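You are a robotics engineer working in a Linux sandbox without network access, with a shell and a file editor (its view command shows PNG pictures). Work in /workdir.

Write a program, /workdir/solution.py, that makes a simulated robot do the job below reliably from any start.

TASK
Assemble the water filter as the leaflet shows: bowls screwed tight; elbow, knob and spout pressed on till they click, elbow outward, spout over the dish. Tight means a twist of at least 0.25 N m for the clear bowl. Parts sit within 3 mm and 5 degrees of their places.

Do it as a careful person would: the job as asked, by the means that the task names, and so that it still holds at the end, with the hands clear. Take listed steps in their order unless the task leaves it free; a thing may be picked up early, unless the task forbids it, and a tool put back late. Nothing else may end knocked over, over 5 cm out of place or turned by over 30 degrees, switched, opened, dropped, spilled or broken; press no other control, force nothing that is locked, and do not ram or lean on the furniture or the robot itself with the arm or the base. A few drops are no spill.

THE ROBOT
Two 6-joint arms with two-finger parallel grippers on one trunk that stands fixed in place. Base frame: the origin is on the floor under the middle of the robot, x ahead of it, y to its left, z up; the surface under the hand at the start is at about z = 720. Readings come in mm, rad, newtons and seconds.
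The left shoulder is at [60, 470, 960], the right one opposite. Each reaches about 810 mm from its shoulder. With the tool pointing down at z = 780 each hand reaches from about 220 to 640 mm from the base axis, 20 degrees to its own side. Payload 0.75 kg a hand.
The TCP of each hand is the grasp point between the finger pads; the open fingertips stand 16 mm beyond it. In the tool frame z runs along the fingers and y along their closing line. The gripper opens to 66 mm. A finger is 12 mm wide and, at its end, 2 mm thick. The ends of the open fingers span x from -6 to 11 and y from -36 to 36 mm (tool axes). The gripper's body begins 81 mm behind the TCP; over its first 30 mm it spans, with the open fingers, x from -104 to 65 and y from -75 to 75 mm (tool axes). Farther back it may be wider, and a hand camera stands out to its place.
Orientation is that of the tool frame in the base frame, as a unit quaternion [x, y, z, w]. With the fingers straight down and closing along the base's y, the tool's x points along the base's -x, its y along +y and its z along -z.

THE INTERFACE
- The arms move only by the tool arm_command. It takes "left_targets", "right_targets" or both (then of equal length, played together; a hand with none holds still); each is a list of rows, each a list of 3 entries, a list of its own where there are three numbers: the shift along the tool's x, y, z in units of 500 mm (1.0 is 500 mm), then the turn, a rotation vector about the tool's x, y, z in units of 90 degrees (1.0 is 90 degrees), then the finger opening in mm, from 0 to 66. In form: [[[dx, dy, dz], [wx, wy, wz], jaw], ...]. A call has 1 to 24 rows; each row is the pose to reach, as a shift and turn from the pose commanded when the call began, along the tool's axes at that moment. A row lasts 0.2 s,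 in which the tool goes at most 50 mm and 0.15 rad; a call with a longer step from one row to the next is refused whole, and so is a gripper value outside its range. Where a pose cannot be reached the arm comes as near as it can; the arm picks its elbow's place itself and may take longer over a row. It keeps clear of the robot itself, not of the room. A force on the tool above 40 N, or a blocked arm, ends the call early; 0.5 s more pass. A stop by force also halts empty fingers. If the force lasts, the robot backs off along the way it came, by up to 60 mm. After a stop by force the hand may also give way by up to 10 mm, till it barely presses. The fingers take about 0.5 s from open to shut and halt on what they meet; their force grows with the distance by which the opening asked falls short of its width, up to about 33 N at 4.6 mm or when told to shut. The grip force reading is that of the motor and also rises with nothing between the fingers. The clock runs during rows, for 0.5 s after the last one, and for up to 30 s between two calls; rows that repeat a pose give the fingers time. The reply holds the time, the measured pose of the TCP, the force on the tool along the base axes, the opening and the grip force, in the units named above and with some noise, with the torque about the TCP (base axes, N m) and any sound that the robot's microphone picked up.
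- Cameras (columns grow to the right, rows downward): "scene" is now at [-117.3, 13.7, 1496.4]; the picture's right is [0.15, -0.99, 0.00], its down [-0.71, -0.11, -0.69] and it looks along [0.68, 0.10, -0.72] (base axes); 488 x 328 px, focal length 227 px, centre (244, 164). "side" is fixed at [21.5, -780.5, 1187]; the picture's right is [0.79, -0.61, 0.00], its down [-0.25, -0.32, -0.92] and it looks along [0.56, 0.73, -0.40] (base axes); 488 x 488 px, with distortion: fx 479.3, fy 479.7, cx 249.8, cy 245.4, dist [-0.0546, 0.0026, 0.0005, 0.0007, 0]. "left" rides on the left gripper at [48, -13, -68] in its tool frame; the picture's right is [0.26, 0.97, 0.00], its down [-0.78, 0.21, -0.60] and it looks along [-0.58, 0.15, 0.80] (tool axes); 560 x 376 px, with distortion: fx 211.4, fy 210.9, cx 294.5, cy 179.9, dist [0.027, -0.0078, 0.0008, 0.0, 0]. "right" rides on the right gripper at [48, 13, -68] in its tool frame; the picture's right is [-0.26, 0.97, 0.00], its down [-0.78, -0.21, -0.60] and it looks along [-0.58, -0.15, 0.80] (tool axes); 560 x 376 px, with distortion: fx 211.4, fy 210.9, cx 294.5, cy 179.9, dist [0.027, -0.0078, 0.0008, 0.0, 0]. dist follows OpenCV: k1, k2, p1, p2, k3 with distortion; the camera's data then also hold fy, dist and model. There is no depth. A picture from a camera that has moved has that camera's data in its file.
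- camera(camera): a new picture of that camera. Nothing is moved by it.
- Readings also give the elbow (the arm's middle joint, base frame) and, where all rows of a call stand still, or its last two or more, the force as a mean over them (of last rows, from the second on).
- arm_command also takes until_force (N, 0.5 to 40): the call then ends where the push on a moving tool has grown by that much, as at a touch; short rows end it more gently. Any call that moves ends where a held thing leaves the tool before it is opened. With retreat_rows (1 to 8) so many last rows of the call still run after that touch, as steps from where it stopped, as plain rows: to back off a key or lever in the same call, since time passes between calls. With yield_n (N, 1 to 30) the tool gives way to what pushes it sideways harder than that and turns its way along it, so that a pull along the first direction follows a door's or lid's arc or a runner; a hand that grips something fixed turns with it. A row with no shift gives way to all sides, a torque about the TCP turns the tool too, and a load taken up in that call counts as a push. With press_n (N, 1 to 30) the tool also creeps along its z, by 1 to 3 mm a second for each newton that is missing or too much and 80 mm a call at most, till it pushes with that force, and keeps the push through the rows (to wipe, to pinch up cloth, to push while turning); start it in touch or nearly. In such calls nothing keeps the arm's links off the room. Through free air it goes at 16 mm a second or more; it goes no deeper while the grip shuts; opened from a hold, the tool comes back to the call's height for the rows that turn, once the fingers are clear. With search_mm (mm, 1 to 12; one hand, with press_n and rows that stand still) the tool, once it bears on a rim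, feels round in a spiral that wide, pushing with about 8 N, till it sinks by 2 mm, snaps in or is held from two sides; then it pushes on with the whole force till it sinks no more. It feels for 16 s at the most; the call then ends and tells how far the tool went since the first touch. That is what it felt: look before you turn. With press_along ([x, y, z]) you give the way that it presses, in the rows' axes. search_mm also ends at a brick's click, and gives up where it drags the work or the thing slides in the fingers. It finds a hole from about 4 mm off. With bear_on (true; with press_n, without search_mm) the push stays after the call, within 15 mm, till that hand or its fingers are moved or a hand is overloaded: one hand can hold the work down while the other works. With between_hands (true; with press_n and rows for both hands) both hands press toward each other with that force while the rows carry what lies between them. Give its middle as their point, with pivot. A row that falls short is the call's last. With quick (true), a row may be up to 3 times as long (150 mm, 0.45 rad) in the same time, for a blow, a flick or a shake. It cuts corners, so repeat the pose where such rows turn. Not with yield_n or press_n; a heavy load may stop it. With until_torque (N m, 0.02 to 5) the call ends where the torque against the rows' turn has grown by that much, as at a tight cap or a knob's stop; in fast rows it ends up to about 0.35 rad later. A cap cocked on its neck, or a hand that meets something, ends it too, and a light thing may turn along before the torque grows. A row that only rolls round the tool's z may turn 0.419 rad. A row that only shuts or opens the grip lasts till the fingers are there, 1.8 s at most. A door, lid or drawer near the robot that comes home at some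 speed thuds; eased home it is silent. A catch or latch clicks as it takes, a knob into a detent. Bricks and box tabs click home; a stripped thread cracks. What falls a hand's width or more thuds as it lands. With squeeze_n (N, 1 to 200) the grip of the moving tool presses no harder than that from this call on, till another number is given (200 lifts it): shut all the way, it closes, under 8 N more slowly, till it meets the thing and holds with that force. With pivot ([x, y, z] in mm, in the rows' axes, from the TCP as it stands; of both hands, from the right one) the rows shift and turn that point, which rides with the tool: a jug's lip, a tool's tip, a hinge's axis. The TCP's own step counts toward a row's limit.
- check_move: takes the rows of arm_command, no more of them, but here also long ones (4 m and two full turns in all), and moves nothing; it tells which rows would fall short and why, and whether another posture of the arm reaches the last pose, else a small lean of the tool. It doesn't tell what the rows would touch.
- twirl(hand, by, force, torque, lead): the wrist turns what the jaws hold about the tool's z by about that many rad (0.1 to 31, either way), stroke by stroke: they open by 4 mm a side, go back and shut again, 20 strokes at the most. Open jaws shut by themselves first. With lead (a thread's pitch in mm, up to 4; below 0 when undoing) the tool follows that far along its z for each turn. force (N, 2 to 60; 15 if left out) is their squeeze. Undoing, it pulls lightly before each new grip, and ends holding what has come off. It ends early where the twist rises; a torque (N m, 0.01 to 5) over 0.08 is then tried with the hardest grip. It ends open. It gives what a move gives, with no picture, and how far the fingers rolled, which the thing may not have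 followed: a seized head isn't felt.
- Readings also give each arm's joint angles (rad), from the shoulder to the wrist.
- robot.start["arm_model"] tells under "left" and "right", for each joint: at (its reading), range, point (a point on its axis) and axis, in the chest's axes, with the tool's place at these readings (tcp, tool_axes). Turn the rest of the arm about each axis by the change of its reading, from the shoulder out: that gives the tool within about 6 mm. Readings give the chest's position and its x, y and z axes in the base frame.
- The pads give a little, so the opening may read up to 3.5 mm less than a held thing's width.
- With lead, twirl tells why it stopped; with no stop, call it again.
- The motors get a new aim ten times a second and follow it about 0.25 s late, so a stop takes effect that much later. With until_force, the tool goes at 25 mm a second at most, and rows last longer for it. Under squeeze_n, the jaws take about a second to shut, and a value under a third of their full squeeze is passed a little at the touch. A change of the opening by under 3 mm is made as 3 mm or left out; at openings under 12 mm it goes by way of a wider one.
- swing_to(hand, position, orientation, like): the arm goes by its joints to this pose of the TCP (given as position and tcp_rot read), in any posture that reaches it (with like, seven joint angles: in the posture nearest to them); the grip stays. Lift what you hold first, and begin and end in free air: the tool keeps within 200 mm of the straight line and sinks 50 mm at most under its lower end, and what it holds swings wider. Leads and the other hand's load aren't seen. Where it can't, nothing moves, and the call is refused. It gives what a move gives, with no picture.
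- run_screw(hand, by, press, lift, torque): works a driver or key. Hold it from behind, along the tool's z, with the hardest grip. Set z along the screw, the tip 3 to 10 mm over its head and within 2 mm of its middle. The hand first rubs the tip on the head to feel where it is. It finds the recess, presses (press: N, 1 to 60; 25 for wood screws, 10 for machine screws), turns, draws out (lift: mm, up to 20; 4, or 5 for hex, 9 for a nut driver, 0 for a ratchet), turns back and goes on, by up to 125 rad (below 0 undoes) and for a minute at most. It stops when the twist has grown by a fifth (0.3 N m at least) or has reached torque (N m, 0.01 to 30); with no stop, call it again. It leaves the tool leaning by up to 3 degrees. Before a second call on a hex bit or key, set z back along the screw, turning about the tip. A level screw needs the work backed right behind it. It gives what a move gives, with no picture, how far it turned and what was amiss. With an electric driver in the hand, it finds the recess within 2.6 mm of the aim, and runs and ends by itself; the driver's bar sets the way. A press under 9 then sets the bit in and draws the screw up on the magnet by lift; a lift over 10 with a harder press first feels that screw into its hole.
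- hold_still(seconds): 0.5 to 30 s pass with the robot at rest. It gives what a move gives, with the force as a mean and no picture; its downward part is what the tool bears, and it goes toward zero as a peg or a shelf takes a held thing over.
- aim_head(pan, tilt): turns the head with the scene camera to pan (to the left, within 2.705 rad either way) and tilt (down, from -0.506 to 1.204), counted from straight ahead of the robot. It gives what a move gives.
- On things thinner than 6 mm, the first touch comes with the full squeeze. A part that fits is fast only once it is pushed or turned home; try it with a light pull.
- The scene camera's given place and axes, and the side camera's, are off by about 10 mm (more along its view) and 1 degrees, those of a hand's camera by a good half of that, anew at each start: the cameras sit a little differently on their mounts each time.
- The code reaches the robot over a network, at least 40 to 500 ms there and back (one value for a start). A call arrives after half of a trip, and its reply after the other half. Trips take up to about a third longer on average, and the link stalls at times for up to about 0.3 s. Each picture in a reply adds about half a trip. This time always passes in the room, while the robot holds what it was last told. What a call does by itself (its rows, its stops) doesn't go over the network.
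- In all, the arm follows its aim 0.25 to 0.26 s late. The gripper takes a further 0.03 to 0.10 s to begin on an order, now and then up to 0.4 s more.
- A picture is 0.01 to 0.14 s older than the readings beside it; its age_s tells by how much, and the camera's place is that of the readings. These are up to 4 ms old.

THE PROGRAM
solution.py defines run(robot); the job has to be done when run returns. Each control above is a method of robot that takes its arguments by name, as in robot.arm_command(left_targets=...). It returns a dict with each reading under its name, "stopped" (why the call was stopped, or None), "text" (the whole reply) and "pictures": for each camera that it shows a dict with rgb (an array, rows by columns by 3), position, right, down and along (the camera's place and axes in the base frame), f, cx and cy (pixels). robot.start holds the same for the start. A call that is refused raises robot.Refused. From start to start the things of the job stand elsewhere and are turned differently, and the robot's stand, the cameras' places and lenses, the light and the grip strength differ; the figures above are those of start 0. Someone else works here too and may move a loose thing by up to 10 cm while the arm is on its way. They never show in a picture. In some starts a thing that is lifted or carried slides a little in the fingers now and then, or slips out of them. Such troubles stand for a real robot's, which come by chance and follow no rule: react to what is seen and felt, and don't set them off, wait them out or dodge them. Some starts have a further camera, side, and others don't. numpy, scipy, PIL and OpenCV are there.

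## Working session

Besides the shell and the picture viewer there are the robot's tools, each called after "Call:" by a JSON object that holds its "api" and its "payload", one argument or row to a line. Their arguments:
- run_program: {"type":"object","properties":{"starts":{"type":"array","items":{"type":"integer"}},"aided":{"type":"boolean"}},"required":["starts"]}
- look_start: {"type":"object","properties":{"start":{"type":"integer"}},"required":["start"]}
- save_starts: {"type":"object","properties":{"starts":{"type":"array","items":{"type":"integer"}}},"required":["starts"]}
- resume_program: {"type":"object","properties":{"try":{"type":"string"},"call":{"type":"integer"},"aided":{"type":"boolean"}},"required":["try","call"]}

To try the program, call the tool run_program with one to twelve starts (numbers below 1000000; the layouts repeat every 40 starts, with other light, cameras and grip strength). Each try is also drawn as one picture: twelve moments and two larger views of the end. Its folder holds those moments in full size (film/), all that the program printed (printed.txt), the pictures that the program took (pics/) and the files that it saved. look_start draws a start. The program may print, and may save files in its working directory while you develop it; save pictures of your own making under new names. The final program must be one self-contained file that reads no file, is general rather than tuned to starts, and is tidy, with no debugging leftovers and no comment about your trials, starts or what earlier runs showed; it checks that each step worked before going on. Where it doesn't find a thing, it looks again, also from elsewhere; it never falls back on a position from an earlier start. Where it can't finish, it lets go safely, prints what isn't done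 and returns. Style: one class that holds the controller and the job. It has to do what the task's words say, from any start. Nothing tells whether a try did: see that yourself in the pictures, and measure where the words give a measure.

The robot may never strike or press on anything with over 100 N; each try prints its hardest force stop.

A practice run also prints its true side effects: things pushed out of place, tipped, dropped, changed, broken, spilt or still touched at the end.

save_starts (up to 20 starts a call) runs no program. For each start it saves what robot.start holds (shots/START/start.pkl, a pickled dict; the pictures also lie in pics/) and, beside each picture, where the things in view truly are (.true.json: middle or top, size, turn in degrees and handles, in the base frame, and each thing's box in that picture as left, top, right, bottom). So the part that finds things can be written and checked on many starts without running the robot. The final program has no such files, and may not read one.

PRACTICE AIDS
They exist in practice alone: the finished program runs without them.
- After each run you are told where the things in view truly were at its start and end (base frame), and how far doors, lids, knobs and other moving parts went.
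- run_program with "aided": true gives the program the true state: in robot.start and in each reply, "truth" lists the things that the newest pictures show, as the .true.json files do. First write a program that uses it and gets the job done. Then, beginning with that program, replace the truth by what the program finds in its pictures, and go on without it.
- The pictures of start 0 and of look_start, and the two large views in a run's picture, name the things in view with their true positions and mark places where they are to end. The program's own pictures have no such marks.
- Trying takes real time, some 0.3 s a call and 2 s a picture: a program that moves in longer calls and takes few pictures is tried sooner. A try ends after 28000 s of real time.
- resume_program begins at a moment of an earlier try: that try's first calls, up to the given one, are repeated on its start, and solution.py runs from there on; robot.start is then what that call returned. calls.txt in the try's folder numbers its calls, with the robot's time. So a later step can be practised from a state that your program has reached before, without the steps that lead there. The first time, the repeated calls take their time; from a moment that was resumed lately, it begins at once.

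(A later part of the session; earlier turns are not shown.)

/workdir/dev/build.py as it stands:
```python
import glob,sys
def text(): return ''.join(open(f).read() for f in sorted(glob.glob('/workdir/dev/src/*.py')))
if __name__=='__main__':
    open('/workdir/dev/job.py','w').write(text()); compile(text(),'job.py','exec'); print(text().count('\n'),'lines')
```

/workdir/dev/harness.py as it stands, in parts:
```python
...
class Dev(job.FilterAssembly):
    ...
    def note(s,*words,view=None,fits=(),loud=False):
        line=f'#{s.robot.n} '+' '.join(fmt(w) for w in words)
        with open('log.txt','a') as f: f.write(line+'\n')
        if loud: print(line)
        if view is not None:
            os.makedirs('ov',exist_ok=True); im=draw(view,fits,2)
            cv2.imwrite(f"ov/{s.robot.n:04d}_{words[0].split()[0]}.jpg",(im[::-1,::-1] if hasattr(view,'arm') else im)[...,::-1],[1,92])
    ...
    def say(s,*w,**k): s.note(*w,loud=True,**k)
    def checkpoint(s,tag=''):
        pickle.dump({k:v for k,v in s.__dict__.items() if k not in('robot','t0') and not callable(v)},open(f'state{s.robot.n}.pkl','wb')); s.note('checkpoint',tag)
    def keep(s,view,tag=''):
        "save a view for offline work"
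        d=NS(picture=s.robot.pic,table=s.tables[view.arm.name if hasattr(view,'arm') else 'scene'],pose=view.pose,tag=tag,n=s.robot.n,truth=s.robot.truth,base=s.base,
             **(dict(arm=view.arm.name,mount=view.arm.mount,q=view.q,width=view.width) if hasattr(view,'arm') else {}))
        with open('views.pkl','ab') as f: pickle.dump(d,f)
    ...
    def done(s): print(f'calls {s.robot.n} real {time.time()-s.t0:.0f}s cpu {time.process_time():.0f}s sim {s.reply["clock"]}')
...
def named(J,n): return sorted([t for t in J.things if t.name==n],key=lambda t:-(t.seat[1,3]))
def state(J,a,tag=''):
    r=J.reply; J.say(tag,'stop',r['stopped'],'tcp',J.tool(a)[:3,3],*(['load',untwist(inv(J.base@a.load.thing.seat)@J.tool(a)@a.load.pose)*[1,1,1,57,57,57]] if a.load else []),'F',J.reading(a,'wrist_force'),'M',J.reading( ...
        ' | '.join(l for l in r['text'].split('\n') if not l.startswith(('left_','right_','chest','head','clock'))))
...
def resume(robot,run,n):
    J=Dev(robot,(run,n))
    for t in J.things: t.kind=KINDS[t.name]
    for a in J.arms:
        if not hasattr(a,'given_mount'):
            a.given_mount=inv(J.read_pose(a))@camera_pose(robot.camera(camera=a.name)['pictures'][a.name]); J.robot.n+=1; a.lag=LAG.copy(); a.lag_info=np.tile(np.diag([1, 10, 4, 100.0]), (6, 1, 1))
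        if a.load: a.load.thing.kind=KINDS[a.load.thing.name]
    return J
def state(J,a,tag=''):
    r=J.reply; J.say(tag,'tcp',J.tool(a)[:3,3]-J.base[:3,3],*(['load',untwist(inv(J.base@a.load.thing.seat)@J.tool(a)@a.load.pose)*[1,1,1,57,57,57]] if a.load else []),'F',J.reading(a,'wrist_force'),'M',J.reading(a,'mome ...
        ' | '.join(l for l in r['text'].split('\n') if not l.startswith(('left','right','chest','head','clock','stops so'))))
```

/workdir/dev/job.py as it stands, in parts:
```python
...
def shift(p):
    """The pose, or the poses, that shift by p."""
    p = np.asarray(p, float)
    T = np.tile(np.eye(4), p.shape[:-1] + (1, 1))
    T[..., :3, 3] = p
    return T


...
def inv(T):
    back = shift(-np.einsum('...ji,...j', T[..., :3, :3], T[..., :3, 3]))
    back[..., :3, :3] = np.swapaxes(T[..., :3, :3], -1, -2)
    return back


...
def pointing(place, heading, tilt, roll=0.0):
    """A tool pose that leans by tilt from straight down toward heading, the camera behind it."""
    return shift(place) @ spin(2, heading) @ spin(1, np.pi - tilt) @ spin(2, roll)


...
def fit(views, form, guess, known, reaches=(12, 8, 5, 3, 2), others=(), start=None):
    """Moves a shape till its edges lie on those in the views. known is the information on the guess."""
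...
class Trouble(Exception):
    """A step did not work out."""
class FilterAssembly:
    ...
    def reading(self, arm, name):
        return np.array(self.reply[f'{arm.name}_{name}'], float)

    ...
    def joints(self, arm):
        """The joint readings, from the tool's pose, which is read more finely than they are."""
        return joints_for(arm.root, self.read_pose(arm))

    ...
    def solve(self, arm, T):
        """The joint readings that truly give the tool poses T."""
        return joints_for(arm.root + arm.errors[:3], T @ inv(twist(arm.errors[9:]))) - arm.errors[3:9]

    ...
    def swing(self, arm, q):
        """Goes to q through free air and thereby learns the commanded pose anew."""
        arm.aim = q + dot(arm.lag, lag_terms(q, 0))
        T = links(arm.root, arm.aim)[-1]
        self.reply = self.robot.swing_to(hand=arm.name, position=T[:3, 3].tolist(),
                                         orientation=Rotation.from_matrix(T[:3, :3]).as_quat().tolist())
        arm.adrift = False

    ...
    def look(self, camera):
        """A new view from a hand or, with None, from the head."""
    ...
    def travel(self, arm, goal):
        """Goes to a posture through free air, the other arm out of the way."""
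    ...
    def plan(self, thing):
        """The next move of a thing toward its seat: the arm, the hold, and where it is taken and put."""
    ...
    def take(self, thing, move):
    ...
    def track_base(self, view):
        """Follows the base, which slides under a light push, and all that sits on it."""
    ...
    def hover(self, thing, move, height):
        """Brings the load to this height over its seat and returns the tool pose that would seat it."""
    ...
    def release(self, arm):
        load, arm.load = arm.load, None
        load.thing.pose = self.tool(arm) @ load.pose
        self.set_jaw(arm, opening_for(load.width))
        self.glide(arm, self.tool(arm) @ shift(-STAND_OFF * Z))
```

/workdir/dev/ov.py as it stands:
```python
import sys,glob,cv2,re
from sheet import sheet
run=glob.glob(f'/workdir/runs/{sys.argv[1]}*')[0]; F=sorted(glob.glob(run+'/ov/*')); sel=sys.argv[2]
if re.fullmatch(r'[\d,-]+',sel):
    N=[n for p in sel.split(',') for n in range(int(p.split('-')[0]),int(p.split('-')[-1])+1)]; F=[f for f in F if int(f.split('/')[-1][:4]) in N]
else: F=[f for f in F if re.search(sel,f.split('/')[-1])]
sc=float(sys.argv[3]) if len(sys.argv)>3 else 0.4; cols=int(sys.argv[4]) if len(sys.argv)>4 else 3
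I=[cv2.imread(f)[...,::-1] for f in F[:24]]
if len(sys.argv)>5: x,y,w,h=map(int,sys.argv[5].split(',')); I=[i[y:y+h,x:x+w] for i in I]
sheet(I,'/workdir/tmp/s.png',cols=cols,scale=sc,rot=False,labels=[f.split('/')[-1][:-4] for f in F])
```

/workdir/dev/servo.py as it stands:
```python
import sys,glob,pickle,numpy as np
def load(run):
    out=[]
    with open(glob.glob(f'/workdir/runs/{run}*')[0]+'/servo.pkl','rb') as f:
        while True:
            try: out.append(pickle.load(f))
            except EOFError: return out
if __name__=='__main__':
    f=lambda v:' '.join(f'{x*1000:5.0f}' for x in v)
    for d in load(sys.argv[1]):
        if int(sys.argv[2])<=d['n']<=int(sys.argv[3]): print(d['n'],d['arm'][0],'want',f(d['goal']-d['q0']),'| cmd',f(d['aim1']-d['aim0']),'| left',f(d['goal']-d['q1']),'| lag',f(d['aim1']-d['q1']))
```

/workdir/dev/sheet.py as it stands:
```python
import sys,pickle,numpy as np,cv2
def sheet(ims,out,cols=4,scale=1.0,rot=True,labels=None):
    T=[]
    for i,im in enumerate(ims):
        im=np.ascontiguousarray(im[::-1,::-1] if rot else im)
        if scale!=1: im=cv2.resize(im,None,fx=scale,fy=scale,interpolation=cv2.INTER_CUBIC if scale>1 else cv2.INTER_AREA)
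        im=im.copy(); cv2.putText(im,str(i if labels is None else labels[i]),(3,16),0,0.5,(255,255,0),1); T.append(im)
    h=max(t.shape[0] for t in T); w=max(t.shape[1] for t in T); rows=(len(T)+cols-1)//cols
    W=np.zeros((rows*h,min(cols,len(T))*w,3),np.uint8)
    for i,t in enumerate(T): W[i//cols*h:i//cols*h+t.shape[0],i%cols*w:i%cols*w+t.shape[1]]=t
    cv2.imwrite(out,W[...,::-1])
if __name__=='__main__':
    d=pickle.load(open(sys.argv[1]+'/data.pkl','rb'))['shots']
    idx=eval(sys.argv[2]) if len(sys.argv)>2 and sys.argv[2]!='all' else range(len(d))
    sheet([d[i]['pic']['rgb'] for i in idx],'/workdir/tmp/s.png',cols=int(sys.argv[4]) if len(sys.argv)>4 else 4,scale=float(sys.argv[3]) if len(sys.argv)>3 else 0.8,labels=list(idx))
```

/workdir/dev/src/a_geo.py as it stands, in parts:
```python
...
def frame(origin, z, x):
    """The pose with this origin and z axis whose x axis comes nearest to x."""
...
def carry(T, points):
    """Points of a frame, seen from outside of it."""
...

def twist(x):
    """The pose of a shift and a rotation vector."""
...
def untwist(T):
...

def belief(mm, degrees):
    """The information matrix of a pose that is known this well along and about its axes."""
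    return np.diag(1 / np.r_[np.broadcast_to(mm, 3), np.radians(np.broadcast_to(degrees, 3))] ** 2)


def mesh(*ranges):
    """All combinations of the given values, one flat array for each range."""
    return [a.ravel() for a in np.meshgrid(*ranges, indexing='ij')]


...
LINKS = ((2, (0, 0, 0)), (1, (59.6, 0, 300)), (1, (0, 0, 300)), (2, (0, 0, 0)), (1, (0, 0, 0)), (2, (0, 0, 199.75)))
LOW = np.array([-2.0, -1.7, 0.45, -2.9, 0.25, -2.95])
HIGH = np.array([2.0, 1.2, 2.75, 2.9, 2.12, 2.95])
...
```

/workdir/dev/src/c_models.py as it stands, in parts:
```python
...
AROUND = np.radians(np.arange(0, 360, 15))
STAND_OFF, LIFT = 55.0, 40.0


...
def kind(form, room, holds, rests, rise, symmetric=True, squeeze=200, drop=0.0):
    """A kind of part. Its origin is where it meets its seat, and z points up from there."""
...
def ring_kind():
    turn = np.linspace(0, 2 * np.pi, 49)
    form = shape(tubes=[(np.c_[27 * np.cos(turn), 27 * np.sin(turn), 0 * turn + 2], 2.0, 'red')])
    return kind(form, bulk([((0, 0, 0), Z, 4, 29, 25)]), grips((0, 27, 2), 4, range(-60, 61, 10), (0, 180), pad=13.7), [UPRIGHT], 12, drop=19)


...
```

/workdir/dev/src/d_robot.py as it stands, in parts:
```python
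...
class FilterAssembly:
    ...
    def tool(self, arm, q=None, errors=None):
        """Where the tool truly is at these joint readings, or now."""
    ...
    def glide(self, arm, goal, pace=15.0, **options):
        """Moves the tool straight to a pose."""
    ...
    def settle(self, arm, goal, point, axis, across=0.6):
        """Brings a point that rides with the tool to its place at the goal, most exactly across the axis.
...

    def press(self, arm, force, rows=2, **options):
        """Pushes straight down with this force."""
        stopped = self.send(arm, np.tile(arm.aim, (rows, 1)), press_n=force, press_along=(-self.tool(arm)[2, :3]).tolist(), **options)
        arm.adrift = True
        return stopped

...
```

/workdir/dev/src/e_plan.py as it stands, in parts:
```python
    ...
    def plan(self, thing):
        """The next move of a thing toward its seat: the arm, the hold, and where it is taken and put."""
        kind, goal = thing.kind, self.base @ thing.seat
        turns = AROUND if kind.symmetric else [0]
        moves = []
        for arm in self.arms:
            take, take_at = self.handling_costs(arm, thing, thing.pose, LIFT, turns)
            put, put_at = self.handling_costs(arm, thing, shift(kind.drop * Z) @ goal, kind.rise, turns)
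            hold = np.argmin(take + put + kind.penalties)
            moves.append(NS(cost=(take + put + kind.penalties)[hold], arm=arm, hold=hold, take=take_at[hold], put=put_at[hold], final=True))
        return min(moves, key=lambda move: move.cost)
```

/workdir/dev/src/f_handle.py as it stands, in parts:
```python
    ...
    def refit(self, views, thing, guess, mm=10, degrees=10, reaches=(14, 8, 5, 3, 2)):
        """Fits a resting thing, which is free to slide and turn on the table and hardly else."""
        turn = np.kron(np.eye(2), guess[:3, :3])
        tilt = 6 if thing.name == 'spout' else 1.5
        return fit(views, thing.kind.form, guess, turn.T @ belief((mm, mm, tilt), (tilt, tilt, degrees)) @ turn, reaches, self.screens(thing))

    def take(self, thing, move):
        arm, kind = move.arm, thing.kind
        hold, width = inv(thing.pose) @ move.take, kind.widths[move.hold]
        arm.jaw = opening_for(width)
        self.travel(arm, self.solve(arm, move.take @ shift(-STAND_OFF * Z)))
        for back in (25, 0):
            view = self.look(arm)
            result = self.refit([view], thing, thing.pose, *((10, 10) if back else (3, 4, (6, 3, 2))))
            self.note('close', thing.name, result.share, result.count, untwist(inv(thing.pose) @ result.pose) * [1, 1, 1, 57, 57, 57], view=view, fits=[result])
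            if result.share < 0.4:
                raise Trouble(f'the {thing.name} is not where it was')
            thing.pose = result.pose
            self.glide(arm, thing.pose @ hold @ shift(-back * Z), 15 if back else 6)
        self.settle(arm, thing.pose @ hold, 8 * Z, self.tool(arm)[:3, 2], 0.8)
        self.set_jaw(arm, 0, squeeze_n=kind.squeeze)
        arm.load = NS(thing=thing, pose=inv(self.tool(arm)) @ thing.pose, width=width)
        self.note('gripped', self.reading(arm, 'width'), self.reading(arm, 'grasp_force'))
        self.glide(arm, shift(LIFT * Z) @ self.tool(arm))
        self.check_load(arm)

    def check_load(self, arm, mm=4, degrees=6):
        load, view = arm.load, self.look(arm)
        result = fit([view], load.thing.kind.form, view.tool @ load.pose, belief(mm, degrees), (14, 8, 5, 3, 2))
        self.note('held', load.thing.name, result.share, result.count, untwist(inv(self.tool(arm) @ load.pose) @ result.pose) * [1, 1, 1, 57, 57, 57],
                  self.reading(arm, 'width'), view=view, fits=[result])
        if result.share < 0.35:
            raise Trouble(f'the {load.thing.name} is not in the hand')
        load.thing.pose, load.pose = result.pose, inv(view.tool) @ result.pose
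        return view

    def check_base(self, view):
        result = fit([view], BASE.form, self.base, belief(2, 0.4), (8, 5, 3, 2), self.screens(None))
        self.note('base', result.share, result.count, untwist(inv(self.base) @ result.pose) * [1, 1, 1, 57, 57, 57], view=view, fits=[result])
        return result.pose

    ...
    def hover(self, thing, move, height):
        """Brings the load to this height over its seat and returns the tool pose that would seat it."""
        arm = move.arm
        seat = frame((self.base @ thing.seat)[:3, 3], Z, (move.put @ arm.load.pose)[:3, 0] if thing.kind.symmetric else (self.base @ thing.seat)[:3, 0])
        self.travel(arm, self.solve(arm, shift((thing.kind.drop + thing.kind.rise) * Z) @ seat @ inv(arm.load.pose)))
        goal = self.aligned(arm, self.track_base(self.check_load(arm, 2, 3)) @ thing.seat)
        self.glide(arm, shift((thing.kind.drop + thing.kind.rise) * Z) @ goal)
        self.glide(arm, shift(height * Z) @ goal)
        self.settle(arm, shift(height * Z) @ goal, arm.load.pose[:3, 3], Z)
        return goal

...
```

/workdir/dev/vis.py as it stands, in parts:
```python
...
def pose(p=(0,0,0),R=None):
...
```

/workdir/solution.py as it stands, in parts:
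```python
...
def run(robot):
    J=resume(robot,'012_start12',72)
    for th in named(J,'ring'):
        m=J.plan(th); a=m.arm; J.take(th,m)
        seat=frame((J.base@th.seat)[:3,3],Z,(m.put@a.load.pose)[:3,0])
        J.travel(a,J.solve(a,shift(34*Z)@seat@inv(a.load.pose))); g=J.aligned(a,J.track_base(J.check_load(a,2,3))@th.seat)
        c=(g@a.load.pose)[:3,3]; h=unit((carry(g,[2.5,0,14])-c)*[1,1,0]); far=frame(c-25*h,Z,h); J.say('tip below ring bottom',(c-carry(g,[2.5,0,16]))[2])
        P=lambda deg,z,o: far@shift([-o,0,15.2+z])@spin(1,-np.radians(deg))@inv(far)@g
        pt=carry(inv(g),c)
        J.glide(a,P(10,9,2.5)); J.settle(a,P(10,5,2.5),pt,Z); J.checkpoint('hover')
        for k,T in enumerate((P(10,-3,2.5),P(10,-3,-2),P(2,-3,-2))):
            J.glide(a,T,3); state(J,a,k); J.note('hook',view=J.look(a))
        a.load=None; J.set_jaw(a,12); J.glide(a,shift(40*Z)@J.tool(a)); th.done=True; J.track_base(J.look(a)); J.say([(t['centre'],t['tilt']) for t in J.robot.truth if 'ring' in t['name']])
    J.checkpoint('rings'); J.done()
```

Call:
{"api": "resume_program", "payload": {
  "try": "012_start12",
  "call": 72,
  "aided": true
}}

```text
start 12: the program crashed; ended at 124 s after 14 calls; force stops 0; side effects: none; picture: runs/019_start12/film.png
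truly, at the start (base frame, mm): red seal ring middle [314.0, 77.0, 734.0], turned -90.0 degrees; sediment candle middle [712.0, 183.0, 767.0], turned 48.0 degrees; red seal ring middle [316.0, -12.0, 734.0], turned -87.0 degrees; carbon candle middle [295.0, 240.0, 767.0], turned -64.0 degrees; red seal ring middle [314.0, -97.0, 734.0], turned -90.0 degrees; ceramic candle middle [273.0, 389.0, 767.0], turned -40.0 degrees; drip dish middle [626.0, -417.0, 732.0], turned 41.0 degrees; drip grid middle [316.0, -265.0, 727.0], turned -118.0 degrees; clear bowl middle [416.0, 263.0, 748.0], turned 90.0 degrees; clear bowl middle [472.0, 399.0, 748.0], turned -40.0 degrees; clear bowl middle [517.0, 267.0, 748.0], turned -166.0 degrees; blue inlet elbow middle [402.0, -372.0, 729.0], turned -49.0 degrees; green knob middle [536.0, 13.0, 730.0], turned -168.0 degrees; chrome spout middle [502.0, -356.0, 730.0], turned -140.0 degrees; filter base middle [425.0, -48.0, 746.0], turned -90.0 degrees; leaflet middle [715.0, -89.0, 853.0], turned -94.0 degrees
truly, at the end (base frame, mm): red seal ring middle [313.0, 77.0, 734.0], turned -87.0 degrees; sediment candle middle [712.0, 183.0, 767.0], turned 48.0 degrees; red seal ring middle [316.0, -12.0, 734.0], turned -87.0 degrees; carbon candle middle [295.0, 240.0, 767.0], turned -64.0 degrees; red seal ring middle [314.0, -97.0, 734.0], turned -90.0 degrees; ceramic candle middle [273.0, 389.0, 767.0], turned -40.0 degrees; drip dish middle [626.0, -417.0, 732.0], turned 41.0 degrees; drip grid middle [316.0, -265.0, 727.0], turned -118.0 degrees; clear bowl middle [416.0, 263.0, 748.0], turned 90.0 degrees; clear bowl middle [472.0, 399.0, 748.0], turned -40.0 degrees; clear bowl middle [517.0, 267.0, 748.0], turned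 -166.0 degrees; blue inlet elbow middle [402.0, -372.0, 729.0], turned -49.0 degrees; green knob middle [536.0, 13.0, 730.0], turned -168.0 degrees; chrome spout middle [502.0, -356.0, 730.0], turned -140.0 degrees; filter base middle [425.0, -48.0, 746.0], turned -90.0 degrees; leaflet middle [715.0, -89.0, 853.0], turned -94.0 degrees
Traceback (most recent call last):
  File "solution.py", line 6, in run
    m=J.plan(th); a=m.arm; J.take(th,m)
                           ~~~~~~^^^^^^
  File "/workdir/dev/job.py", line 972, in take
    self.check_load(arm)
    ~~~~~~~~~~~~~~~^^^^^
  File "/workdir/dev/job.py", line 980, in check_load
    raise Trouble(f'the {load.thing.name} is not in the hand')
job.Trouble: the ring is not in the hand
```

```bash
cd /workdir/dev && cut -c1-220 ../runs/019_start12/log.txt; python3 servo.py 019 72 90
```

```text
#78 close ring 0.98 79 [0.79 1.45 -0.30 -0.40 -0.39 -0.15]
#80 close ring 0.99 69 [0.03 0.14 -0.02 -0.19 -0.21 0.00]
#83 settled 2 [-0.86 -0.10 -1.03 0.35 0.02 -0.17]
#84 gripped [0.00] [23.6]
#86 held ring 0.00 0 [-0.28 -3.9 -0.40 1.33 -0.04 -0.00] [0.00]
75 r want  -839  -652   542   -32   101  -176 | cmd  -852  -654   543   -28   106  -186 | left    -1     2     2     1     3     2 | lag    -7   -13    -5    -1     3    -1
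77 l want -1160   949  -553     0  -259 -1030 | cmd -1169   944  -556     1  -262 -1035 | left     2     6    -6    -3     5     2 | lag    -3    -3   -22    -5     2    -1
79 l want     4    52    22    -0   -79     5 | cmd    13    52    35    -0   -81     9 | left     1    -4     7     3    -3    -1 | lag     8    -7    -2    -2    -2     3
81 l want     1    44    13     5   -61    -3 | cmd     1    47    13     7   -61    -7 | left    -3    -6    -1     6     1    -3 | lag     5   -10    -3     6    -1    -5
82 l want     0    -6     0    -3    -1     4 | cmd     0   -27    -0    -6    -1     9 | left     0    -7     1    -4    -3     3 | lag     5   -38    -2    -1    -5     3
83 l want     0    -6     0    -4    -2     3 | cmd     0    -6    -0    -6    -2     3 | left     0     5    -4    -4     5     5 | lag     5   -33    -6    -7     1     9
85 l want     0   -78    -6     0    84    -0 | cmd     0   -82   -19     0    86    -1 | left     0    -6     5     1     3    -2 | lag     5   -37   -14     2     3     1
```

```bash
cd /workdir/dev && python3 - <<'EOF'
p='src/c_models.py'; s=open(p).read()
s=s.replace("(0, 180), pad=13.7)","(0, 180), pad=12)")
open(p,'w').write(s)
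p='src/d_robot.py'; s=open(p).read()
s=s.replace('''    def press(self''','''    def arrive(self, arm, goal, point, way, across=0.6):
        """Comes to a pose along a way, stopping short at first so that no joint has to turn back."""
        self.glide(arm, shift(-3.5 * way) @ goal, 8)
        return self.settle(arm, goal, point, way, across)

    def press(self''')
open(p,'w').write(s)
p='src/f_handle.py'; s=open(p).read()
s=s.replace("""            self.glide(arm, thing.pose @ hold @ shift(-back * Z), 15 if back else 6)
        self.settle(arm, thing.pose @ hold, 8 * Z, self.tool(arm)[:3, 2], 0.8)
""","""            if back:
                self.glide(arm, thing.pose @ hold @ shift(-back * Z))
        self.arrive(arm, thing.pose @ hold, 8 * Z, self.tool(arm)[:3, 2], 0.9)
""")
s=s.replace("""        self.glide(arm, shift((thing.kind.drop + thing.kind.rise) * Z) @ goal)
        self.glide(arm, shift(height * Z) @ goal)
        self.settle(arm, shift(height * Z) @ goal, arm.load.pose[:3, 3], Z)
""","""        self.glide(arm, shift((thing.kind.drop + thing.kind.rise) * Z) @ goal)
        self.arrive(arm, shift(height * Z) @ goal, arm.load.pose[:3, 3], -Z)
""")
open(p,'w').write(s)
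EOF
python3 build.py; cd ..; python3 - <<'EOF'
s=open('solution.py').read()
s=s.replace("J.glide(a,P(10,9,2.5)); J.settle(a,P(10,5,2.5),pt,Z)","J.arrive(a,P(10,5,2.5),pt,-Z)").replace("P(2,-3,-2)","P(4,-3,-2)")
open('solution.py','w').write(s)
EOF
```

```text
1024 lines
```

Call:
{"api": "resume_program", "payload": {
  "try": "012_start12",
  "call": 72,
  "aided": true
}}

```text
start 12: the program ran to its end; ended at 201 s after 79 calls; force stops 0; side effects: none; picture: runs/020_start12/film.png
truly, at the start (base frame, mm): red seal ring middle [314.0, 77.0, 734.0], turned -90.0 degrees; sediment candle middle [712.0, 183.0, 767.0], turned 48.0 degrees; red seal ring middle [316.0, -12.0, 734.0], turned -87.0 degrees; carbon candle middle [295.0, 240.0, 767.0], turned -64.0 degrees; red seal ring middle [314.0, -97.0, 734.0], turned -90.0 degrees; ceramic candle middle [273.0, 389.0, 767.0], turned -40.0 degrees; drip dish middle [626.0, -417.0, 732.0], turned 41.0 degrees; drip grid middle [316.0, -265.0, 727.0], turned -118.0 degrees; clear bowl middle [416.0, 263.0, 748.0], turned 90.0 degrees; clear bowl middle [472.0, 399.0, 748.0], turned -40.0 degrees; clear bowl middle [517.0, 267.0, 748.0], turned -166.0 degrees; blue inlet elbow middle [402.0, -372.0, 729.0], turned -49.0 degrees; green knob middle [536.0, 13.0, 730.0], turned -168.0 degrees; chrome spout middle [502.0, -356.0, 730.0], turned -140.0 degrees; filter base middle [425.0, -48.0, 746.0], turned -90.0 degrees; leaflet middle [715.0, -89.0, 853.0], turned -94.0 degrees
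truly, at the end (base frame, mm): red seal ring middle [425.0, 84.0, 750.0], turned -127.0 degrees; sediment candle middle [712.0, 183.0, 767.0], turned 48.0 degrees; red seal ring middle [434.0, 18.0, 762.0], turned 39.0 degrees; carbon candle middle [295.0, 240.0, 767.0], turned -64.0 degrees; red seal ring middle [425.0, -88.0, 750.0], turned -45.0 degrees; ceramic candle middle [273.0, 389.0, 767.0], turned -40.0 degrees; drip dish middle [626.0, -417.0, 732.0], turned 41.0 degrees; drip grid middle [316.0, -265.0, 727.0], turned -118.0 degrees; clear bowl middle [416.0, 263.0, 748.0], turned 90.0 degrees; clear bowl middle [472.0, 399.0, 748.0], turned -40.0 degrees; clear bowl middle [517.0, 267.0, 748.0], turned -166.0 degrees; blue inlet elbow middle [402.0, -372.0, 729.0], turned -49.0 degrees; green knob middle [536.0, 13.0, 730.0], turned -168.0 degrees; chrome spout middle [502.0, -356.0, 730.0], turned -140.0 degrees; filter base middle [425.0, -48.0, 746.0], turned -90.0 degrees; leaflet middle [715.0, -89.0, 853.0], turned -94.0 degrees
#87 tip below ring bottom 1.07
#92 0 tcp [-12.4 118.5 61.4] load [0.35 3.5 14.7 -9.4 3.6 -43.9] F [-0.10 0.00 1.50] M [0.08 0.02 0.00] w [3.1] [29.8] 
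#94 1 tcp [-13.4 116.7 60.6] load [-0.50 1.49 13.8 -9.7 3.3 -44.2] F [2.00 -1.40 -1.80] M [-0.03 0.01 -0.05] w [3.1] [29.6] 
#96 2 tcp [-14.0 113.9 59.1] load [0.07 0.11 14.8 -4.0 1.26 -44.0] F [-3.5 5.3 2.50] M [-0.04 0.00 0.06] w [3.1] [30.2] 
#100 [([425.0, 84.0, 750.0], 0), ([316.0, -12.0, 734.0], 0), ([314.0, -97.0, 734.0], 0)]
#113 tip below ring bottom 2.57
#121 0 tcp [-19.7 34.4 62.9] load [1.52 -2.69 17.9 6.2 9.4 119.3] F [3.3 3.7 -1.20] M [0.15 -0.12 0.04] w [2.80] [30.0] 
#123 1 tcp [-24.6 29.5 61.3] load [-3.5 -8.1 15.9 6.1 10.7 118.8] F [6.2 6.3 -0.20] M [0.01 -0.07 0.02] w [2.80] [30.6] 
#125 2 tcp [-11.8 57.2 78.1] load [11.0 20.4 35.6 3.2 2.68 117.7] F [-2.60 -3.4 1.00] M [0.01 0.03 0.04] w [2.40] [29.8] 
#129 [([425.0, 84.0, 750.0], 0), ([434.0, 19.0, 762.0], 27), ([314.0, -97.0, 734.0], 0)]
#140 tip below ring bottom 1.35
#143 0 tcp [-13.4 -25.0 61.5] load [1.41 -2.91 14.8 9.9 3.9 45.1] F [-0.50 -0.20 2.00] M [-0.05 -0.01 0.02] w [3.5] [30.2] 
#145 1 tcp [-13.4 -24.6 61.3] load [1.29 -2.68 14.7 9.6 3.9 44.6] F [-2.10 -3.1 0.80] M [0.04 -0.05 0.00] w [3.5] [29.7] 
#147 2 tcp [-15.8 -20.1 58.6] load [0.14 0.42 14.7 3.7 1.57 44.7] F [-3.5 -5.6 3.4] M [0.03 0.08 0.01] w [3.5] [30.1] 
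#151 [([425.0, 84.0, 750.0], 0), ([434.0, 18.0, 762.0], 27), ([425.0, -88.0, 750.0], 0)]
calls 151 real 116s cpu 2s sim 201.0
```

```bash
cd /workdir/dev && cut -c1-220 ../runs/020_start12/log.txt | sed -n '/^#10[1-9]/,/^#129/p'; python3 servo.py 020 112 126; python3 ov.py 020 hook 0.8 3 340,300,560,400
```

```text
#104 close ring 0.99 77 [0.79 1.14 -0.11 0.44 -0.28 -0.02]
#106 close ring 0.90 64 [0.02 -0.17 -0.18 0.32 -0.33 -0.00]
#108 settled 1 [-0.81 0.08 0.24 -0.08 0.31 -0.03]
#109 gripped [3.5] [30.1]
#111 held ring 0.74 37 [0.37 0.62 0.81 -0.26 1.85 0.01] [3.5]
#113 held ring 0.73 38 [-1.38 1.69 -0.90 -1.06 0.15 0.08] [3.5]
#113 base 0.61 45 [-0.80 -0.69 -0.41 0.04 0.08 0.05]
#113 tip below ring bottom 2.57
#120 settled 5 [1.11 -0.01 4.1 -1.16 0.34 -0.52]
#120 checkpoint hover
#121 0 tcp [-19.7 34.4 62.9] load [1.52 -2.69 17.9 6.2 9.4 119.3] F [3.3 3.7 -1.20] M [0.15 -0.12 0.04] w [2.80] [30.0] 
#122 hook
#123 1 tcp [-24.6 29.5 61.3] load [-3.5 -8.1 15.9 6.1 10.7 118.8] F [6.2 6.3 -0.20] M [0.01 -0.07 0.02] w [2.80] [30.6] 
#124 hook
#125 2 tcp [-11.8 57.2 78.1] load [11.0 20.4 35.6 3.2 2.68 117.7] F [-2.60 -3.4 1.00] M [0.01 0.03 0.04] w [2.40] [29.8] 
#126 hook
#129 base 0.86 94 [-0.03 -0.67 -0.15 0.04 -0.01 0.01]
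112 r want  -166    86  -198    47   124 -2268 | cmd  -178   105  -195    48   116 -2268 | left     1    -1     4     1    -3    -3 | lag    -6   -14   -10    -0    -2    -5
114 r want   -30   359  -699    81   520     1 | cmd   -30   358  -701    83   523     9 | left     1    99  -200     4   111    15 | lag    -6    84  -213     6   111    17
115 r want     0    12   -16     4    -7     1 | cmd     0    12   -16     4    -9     1 | left     1    -6    16    -0   -20     1 | lag    -5    78  -196     6    89    18
116 r want     0     8   -11     2    -4     2 | cmd     0     8   -11     2    -7     2 | left    -0    -3     2     2     4     0 | lag    -5    75  -195     7    91    19
117 r want     0     2    -6     1     7     2 | cmd     0     2    -6     1     7     2 | left    -0     9   -37     2    26     3 | lag    -6    84  -232     9   117    22
118 r want     0    -3   -11     1    10     2 | cmd     0   -21   -11     1    10     2 | left     1   -15    63    -2   -43    -7 | lag    -4    51  -169     8    74    15
119 r want     0    13    -2     2    -3    -3 | cmd     0    13    -2     2    -4    -7 | left    -1    25   -43     0    29    -2 | lag    -5    76  -212     8   102     8
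120 r want     0     7    -5    -1     5    -4 | cmd     0     7    -5    -2     5   -11 | left    -0     6   -27    -2    18    15 | lag    -5    81  -239     5   120    16
121 r want     1    94  -176    -5    99    23 | cmd     5    94  -176    -7    99    23 | left     2   119  -233     5   125    27 | lag     1   200  -472     7   245    43
123 r want     5    40   -75     4    46    21 | cmd     9    40   -75     4    46    21 | left     3    76  -153     7    70    14 | lag     8   276  -625    14   315    57
125 r want    18  -116   239   -31  -228     6 | cmd    18  -141   249   -34  -230     6 | left    -2  -170   415   -10  -223   -44 | lag     5    81  -202     2    89    14
```

View /workdir/tmp/s.png

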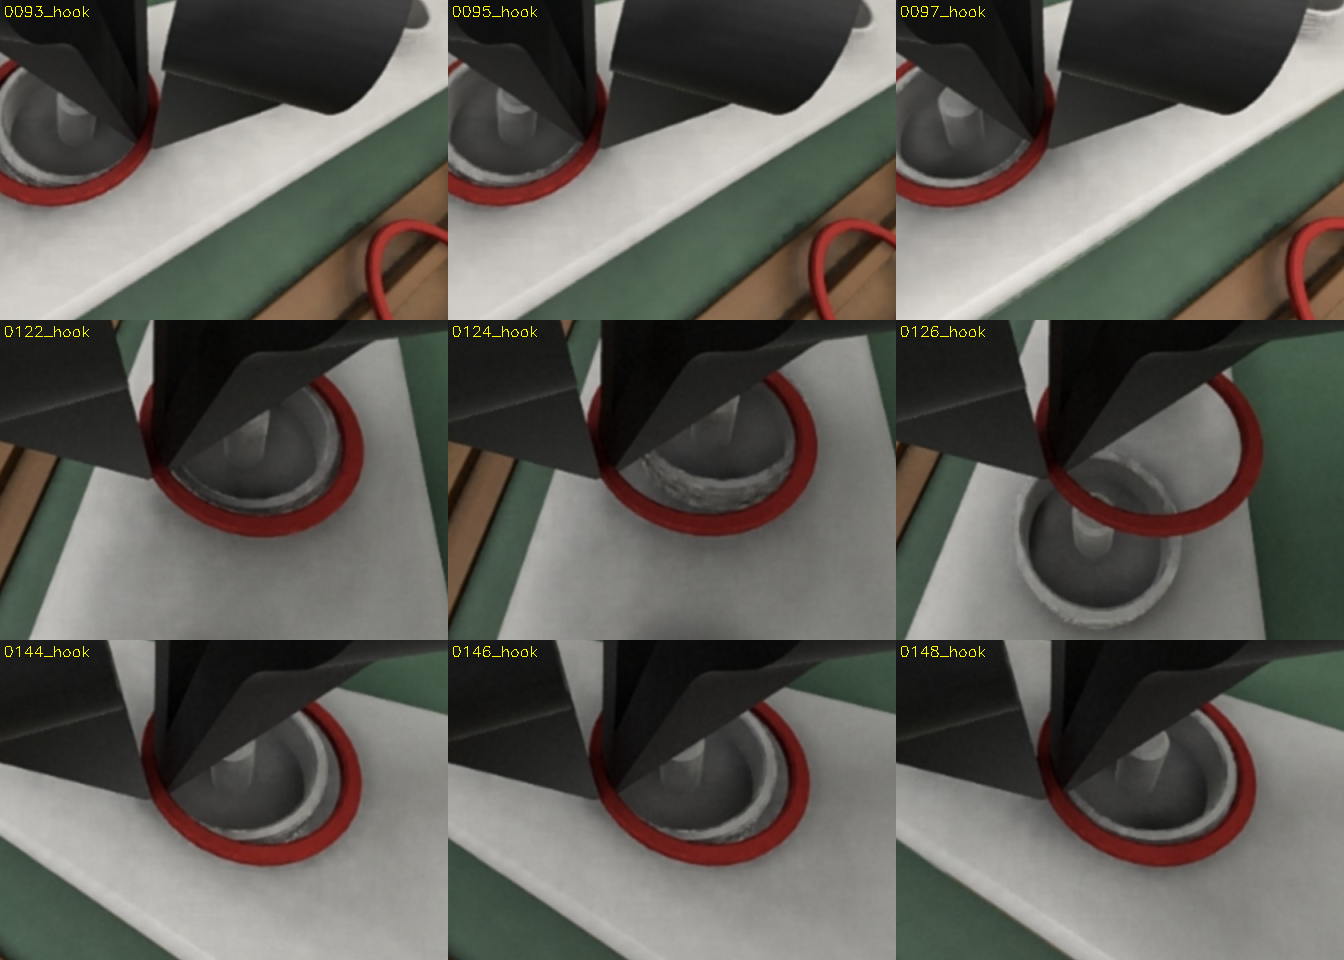

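```bash
cd /workdir
cat > solution.py <<'EOF'
import sys; sys.path.insert(0,'/workdir/dev')
from harness import *
def tb(J,a):
    v=J.look(a); J.note('pic',view=v); J.keep(v); J.say([{k:v for k,v in t.items() if k in('centre','yaw','tilt')} for t in J.robot.truth if ('bowl' in t['name'] and t['tilt']<45) or 'base' in t['name']]); return v
def run(robot):
    J=resume(robot,'018_start12',316)
    th=named(J,'bowl')[0]; m=J.plan(th); a=m.arm
    J.take(th,m); state(J,a,'taken'); g=J.hover(th,m,99); state(J,a,'hover')
    J.arrive(a,shift(60*Z)@g,a.load.pose[:3,3],-Z,1); J.arrive(a,shift(20*Z)@g,a.load.pose[:3,3],-Z); state(J,a,'low'); tb(J,a)
    J.press(a,5,search_mm=3); state(J,a,'search'); tb(J,a)
    J.release(a); J.swing(a,J.joints(a)); J.track_base(tb(J,a))
    seat=J.base@th.seat; th.pose=shift(8*Z)@seat; a.jaw=66
    T=pointing(seat[:3,3]+96*Z,-0.8,0)@shift([-2.5,0,0]); J.travel(a,J.solve(a,shift(50*Z)@T)); B0=J.base; T=J.track_base(tb(J,a))@inv(B0)@T
    J.arrive(a,T,8*Z,-Z); state(J,a,'top'); J.checkpoint('top')
    for i in range(3):
        J.reply=J.robot.twirl(hand=a.name,by=3.14,force=15,torque=0.3,lead=3); state(J,a,'twirl'); tb(J,a)
    print([t for t in J.robot.truth if 'bowl' in t['name']][0])
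    J.done()
EOF
```

```text
(no output)
```

Call:
{"api": "resume_program", "payload": {
  "try": "018_start12",
  "call": 316,
  "aided": true
}}

```text
start 12: the program crashed; ended at 441 s after 12 calls; force stops 0; side effects: wf bowl1 is still touched; picture: runs/021_start12/film.png
truly, at the start (base frame, mm): red seal ring middle [314.0, 77.0, 734.0], turned -90.0 degrees; sediment candle middle [712.0, 183.0, 767.0], turned 48.0 degrees; red seal ring middle [316.0, -12.0, 734.0], turned -87.0 degrees; carbon candle middle [295.0, 240.0, 767.0], turned -64.0 degrees; red seal ring middle [314.0, -97.0, 734.0], turned -90.0 degrees; ceramic candle middle [273.0, 389.0, 767.0], turned -40.0 degrees; drip dish middle [626.0, -417.0, 732.0], turned 41.0 degrees; drip grid middle [316.0, -265.0, 727.0], turned -118.0 degrees; clear bowl middle [416.0, 263.0, 748.0], turned 90.0 degrees; clear bowl middle [472.0, 399.0, 748.0], turned -40.0 degrees; clear bowl middle [517.0, 267.0, 748.0], turned -166.0 degrees; blue inlet elbow middle [402.0, -372.0, 729.0], turned -49.0 degrees; green knob middle [536.0, 13.0, 730.0], turned -168.0 degrees; chrome spout middle [502.0, -356.0, 730.0], turned -140.0 degrees; filter base middle [425.0, -48.0, 746.0], turned -90.0 degrees; leaflet middle [715.0, -89.0, 853.0], turned -94.0 degrees
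truly, at the end (base frame, mm): red seal ring middle [425.0, 86.0, 750.0], turned -120.0 degrees; sediment candle middle [426.0, 87.0, 795.0], turned -45.0 degrees; red seal ring middle [426.0, 1.0, 750.0], turned 57.0 degrees; carbon candle middle [426.0, 0.0, 795.0], turned -36.0 degrees; red seal ring middle [425.0, -86.0, 759.0], turned -54.0 degrees; ceramic candle middle [425.0, -87.0, 795.0], turned -179.0 degrees; drip dish middle [626.0, -417.0, 732.0], turned 41.0 degrees; drip grid middle [316.0, -265.0, 727.0], turned -118.0 degrees; clear bowl middle [416.0, 263.0, 748.0], turned 90.0 degrees; clear bowl middle [420.0, 97.0, 902.0], turned 59.0 degrees; clear bowl middle [532.0, 219.0, 748.0], turned 81.0 degrees; blue inlet elbow middle [402.0, -372.0, 729.0], turned -49.0 degrees; green knob middle [536.0, 13.0, 730.0], turned -168.0 degrees; chrome spout middle [502.0, -356.0, 730.0], turned -140.0 degrees; filter base middle [426.0, -46.0, 746.0], turned -90.0 degrees; leaflet middle [715.0, -89.0, 853.0], turned -94.0 degrees
#326 taken tcp [83.2 416.2 69.5] load [8.8 338.8 35.0 32.9 90.6 -30.5] F [0.30 -0.30 -2.80] M [0.00 -0.09 -0.01] w [51.4] [30.5] 
Traceback (most recent call last):
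  File "solution.py", line 8, in run
    J.take(th,m); state(J,a,'taken'); g=J.hover(th,m,99); state(J,a,'hover')
                                        ~~~~~~~^^^^^^^^^
  File "/workdir/dev/job.py", line 1015, in hover
    goal = self.aligned(arm, self.track_base(self.check_load(arm, 2, 3)) @ thing.seat)
                                             ~~~~~~~~~~~~~~~^^^^^^^^^^^
  File "/workdir/dev/job.py", line 986, in check_load
    raise Trouble(f'the {load.thing.name} is not in the hand')
job.Trouble: the bowl is not in the hand
```

```bash
cd /workdir/dev && cut -c1-220 ../runs/021_start12/log.txt; python3 ov.py 021 . 0.7 2
```

```text
#319 close bowl 0.84 80 [-0.96 -0.62 0.24 -0.23 -0.26 -0.01]
#321 close bowl 0.69 73 [1.81 -0.30 0.05 0.18 1.80 0.01]
#323 settled 1 [-0.40 0.04 -1.34 -0.18 -0.03 -0.14]
#324 gripped [51.4] [29.7]
#326 held bowl 0.68 56 [2.26 -0.22 -0.28 0.86 0.83 -0.00] [51.4]
#326 taken tcp [83.2 416.2 69.5] load [8.8 338.8 35.0 32.9 90.6 -30.5] F [0.30 -0.30 -2.80] M [0.00 -0.09 -0.01] w [51.4] [30.5] 
#328 held bowl 0.30 24 [1.11 -1.00 0.65 0.72 -1.33 0.03] [51.4]
```

View /workdir/tmp/s.png

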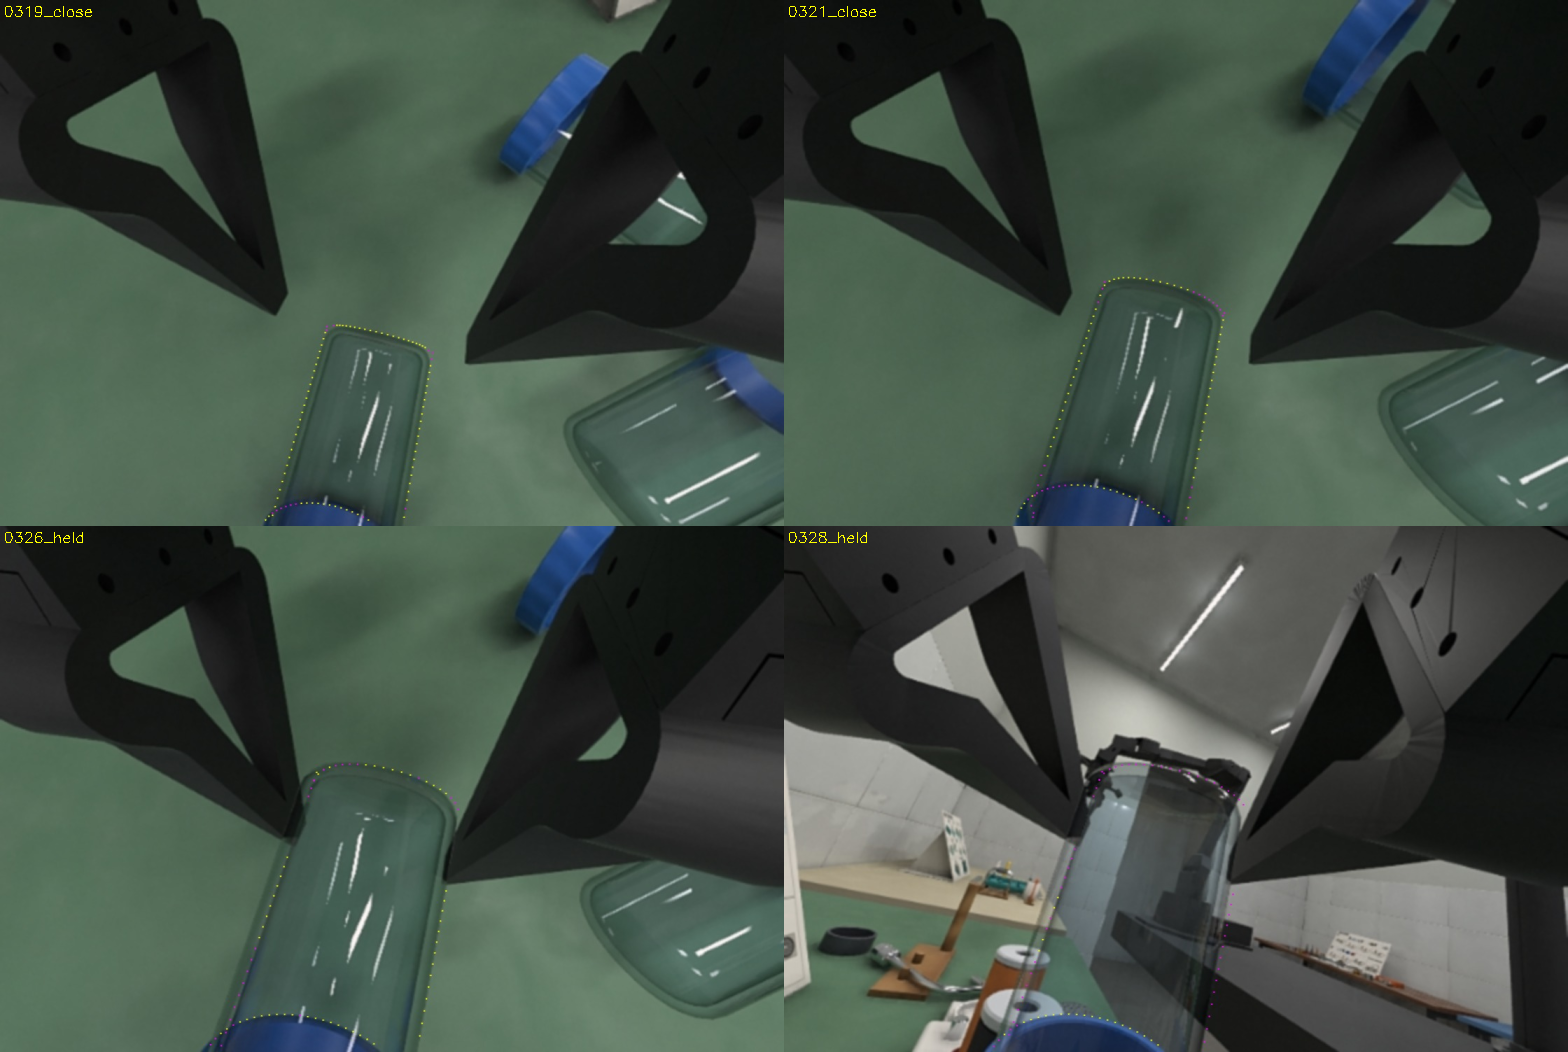

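```bash
cd /workdir/dev && python3 - <<'EOF'
p='src/a_geo.py'; s=open(p).read()
a=s.index('def belief'); b=s.index('def mesh')
s=s[:a]+'''def belief(mm, degrees, axes=np.eye(4)):
    """The information matrix of a pose that is known this well along and about some axes, given in its frame."""
    spread = np.r_[np.broadcast_to(mm, 3), np.radians(np.broadcast_to(degrees, 3))]
    J = untwist(inv(axes) @ twist(1e-4 * np.eye(6)) @ axes) * 1e4 / spread
    return J @ J.T


'''+s[b:]
s=s.replace("LOW = np.array([-2.0, -1.7, 0.45,","LOW = np.array([-2.0, -1.7, 0.5,")
open(p,'w').write(s)
p='src/f_handle.py'; s=open(p).read()
s=s.replace("""        turn = np.kron(np.eye(2), guess[:3, :3])
""","").replace("turn.T @ belief((mm, mm, tilt), (tilt, tilt, degrees)) @ turn","belief((mm, mm, tilt), (tilt, tilt, degrees), inv(guess) @ shift(guess[:3, 3]))")
s=s.replace("""        arm.load = NS(thing=thing, pose=inv(self.tool(arm)) @ thing.pose, width=width)
""","""        pose = inv(self.tool(arm)) @ thing.pose
        pose[1, 3] -= carry(pose @ hold, PAD)[1]
        arm.load = NS(thing=thing, pose=pose, width=width)
""")
a=s.index('    def check_load'); b=s.index('    def check_base')
s=s[:a]+'''    def check_load(self, arm, mm=3, degrees=5):
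        """Sees how the load sits between the pads, where it may have slid or swung."""
        load, view = arm.load, self.look(arm)
        if not max(load.width - 6, 1.5) < view.width < load.width + 4:
            raise Trouble(f'the {load.thing.name} is not in the hand')
        known = belief((mm, 0.4, mm), (degrees / 3, degrees, degrees / 3), inv(load.pose) @ shift(PAD))
        result = fit([view], load.thing.kind.form, view.tool @ load.pose, known, (14, 8, 5, 3, 2))
        self.note('held', load.thing.name, result.share, result.count, untwist(inv(view.tool @ load.pose) @ result.pose) * [1, 1, 1, 57, 57, 57],
                  self.reading(arm, 'width'), view=view, fits=[result])
        if result.share > 0.35:
            load.pose = inv(view.tool) @ result.pose
        load.thing.pose = view.tool @ load.pose
        return view

'''+s[b:]
open(p,'w').write(s)
p='src/c_models.py'; s=open(p).read()
s=s.replace("STAND_OFF, LIFT = 55.0, 40.0","STAND_OFF, LIFT = 55.0, 40.0\nPAD = np.array([2.5, 0, 9])")
open(p,'w').write(s)
p='src/e_plan.py'; s=open(p).read()
s=s.replace("""            hold = np.argmin(take + put""","""            x, _, z = carry(inv(arm.mount) @ inv(kind.holds), np.zeros(3))[:, [1, 0, 2]].T
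            put += 4 * np.clip((np.abs(x) / np.maximum(z, 1) - 0.45) / 0.3, 0, 1)
            hold = np.argmin(take + put""")
open(p,'w').write(s)
EOF
python3 build.py; cd ..; sed -i "s/th=named(J,'bowl')\[0\]; m=J.plan(th); a=m.arm/th=named(J,'bowl')[0]; m=J.plan(th); a=m.arm; J.say(m.cost,m.hold,np.degrees(angle(m.put[:3,2],-Z)))/" solution.py
```

```text
1034 lines
```

Call:
{"api": "resume_program", "payload": {
  "try": "018_start12",
  "call": 316,
  "aided": true
}}

```text
start 12: the program crashed; ended at 434 s after 4 calls; force stops 0; side effects: none; picture: runs/022_start12/film.png
truly, at the start (base frame, mm): red seal ring middle [314.0, 77.0, 734.0], turned -90.0 degrees; sediment candle middle [712.0, 183.0, 767.0], turned 48.0 degrees; red seal ring middle [316.0, -12.0, 734.0], turned -87.0 degrees; carbon candle middle [295.0, 240.0, 767.0], turned -64.0 degrees; red seal ring middle [314.0, -97.0, 734.0], turned -90.0 degrees; ceramic candle middle [273.0, 389.0, 767.0], turned -40.0 degrees; drip dish middle [626.0, -417.0, 732.0], turned 41.0 degrees; drip grid middle [316.0, -265.0, 727.0], turned -118.0 degrees; clear bowl middle [416.0, 263.0, 748.0], turned 90.0 degrees; clear bowl middle [472.0, 399.0, 748.0], turned -40.0 degrees; clear bowl middle [517.0, 267.0, 748.0], turned -166.0 degrees; blue inlet elbow middle [402.0, -372.0, 729.0], turned -49.0 degrees; green knob middle [536.0, 13.0, 730.0], turned -168.0 degrees; chrome spout middle [502.0, -356.0, 730.0], turned -140.0 degrees; filter base middle [425.0, -48.0, 746.0], turned -90.0 degrees; leaflet middle [715.0, -89.0, 853.0], turned -94.0 degrees
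truly, at the end (base frame, mm): red seal ring middle [425.0, 86.0, 750.0], turned -120.0 degrees; sediment candle middle [426.0, 87.0, 795.0], turned -45.0 degrees; red seal ring middle [426.0, 1.0, 750.0], turned 57.0 degrees; carbon candle middle [426.0, 0.0, 795.0], turned -36.0 degrees; red seal ring middle [425.0, -86.0, 759.0], turned -54.0 degrees; ceramic candle middle [425.0, -87.0, 795.0], turned -179.0 degrees; drip dish middle [626.0, -417.0, 732.0], turned 41.0 degrees; drip grid middle [316.0, -265.0, 727.0], turned -118.0 degrees; clear bowl middle [416.0, 263.0, 748.0], turned 90.0 degrees; clear bowl middle [430.0, 430.0, 748.0], turned 46.0 degrees; clear bowl middle [517.0, 267.0, 748.0], turned -166.0 degrees; blue inlet elbow middle [402.0, -372.0, 729.0], turned -49.0 degrees; green knob middle [536.0, 13.0, 730.0], turned -168.0 degrees; chrome spout middle [502.0, -356.0, 730.0], turned -140.0 degrees; filter base middle [426.0, -46.0, 746.0], turned -90.0 degrees
#316 1.97 3 70.00
Traceback (most recent call last):
  File "solution.py", line 8, in run
    J.take(th,m); state(J,a,'taken'); g=J.hover(th,m,99); state(J,a,'hover')
    ~~~~~~^^^^^^
  File "/workdir/dev/job.py", line 973, in take
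    raise Trouble(f'the {thing.name} is not where it was')
job.Trouble: the bowl is not where it was
```

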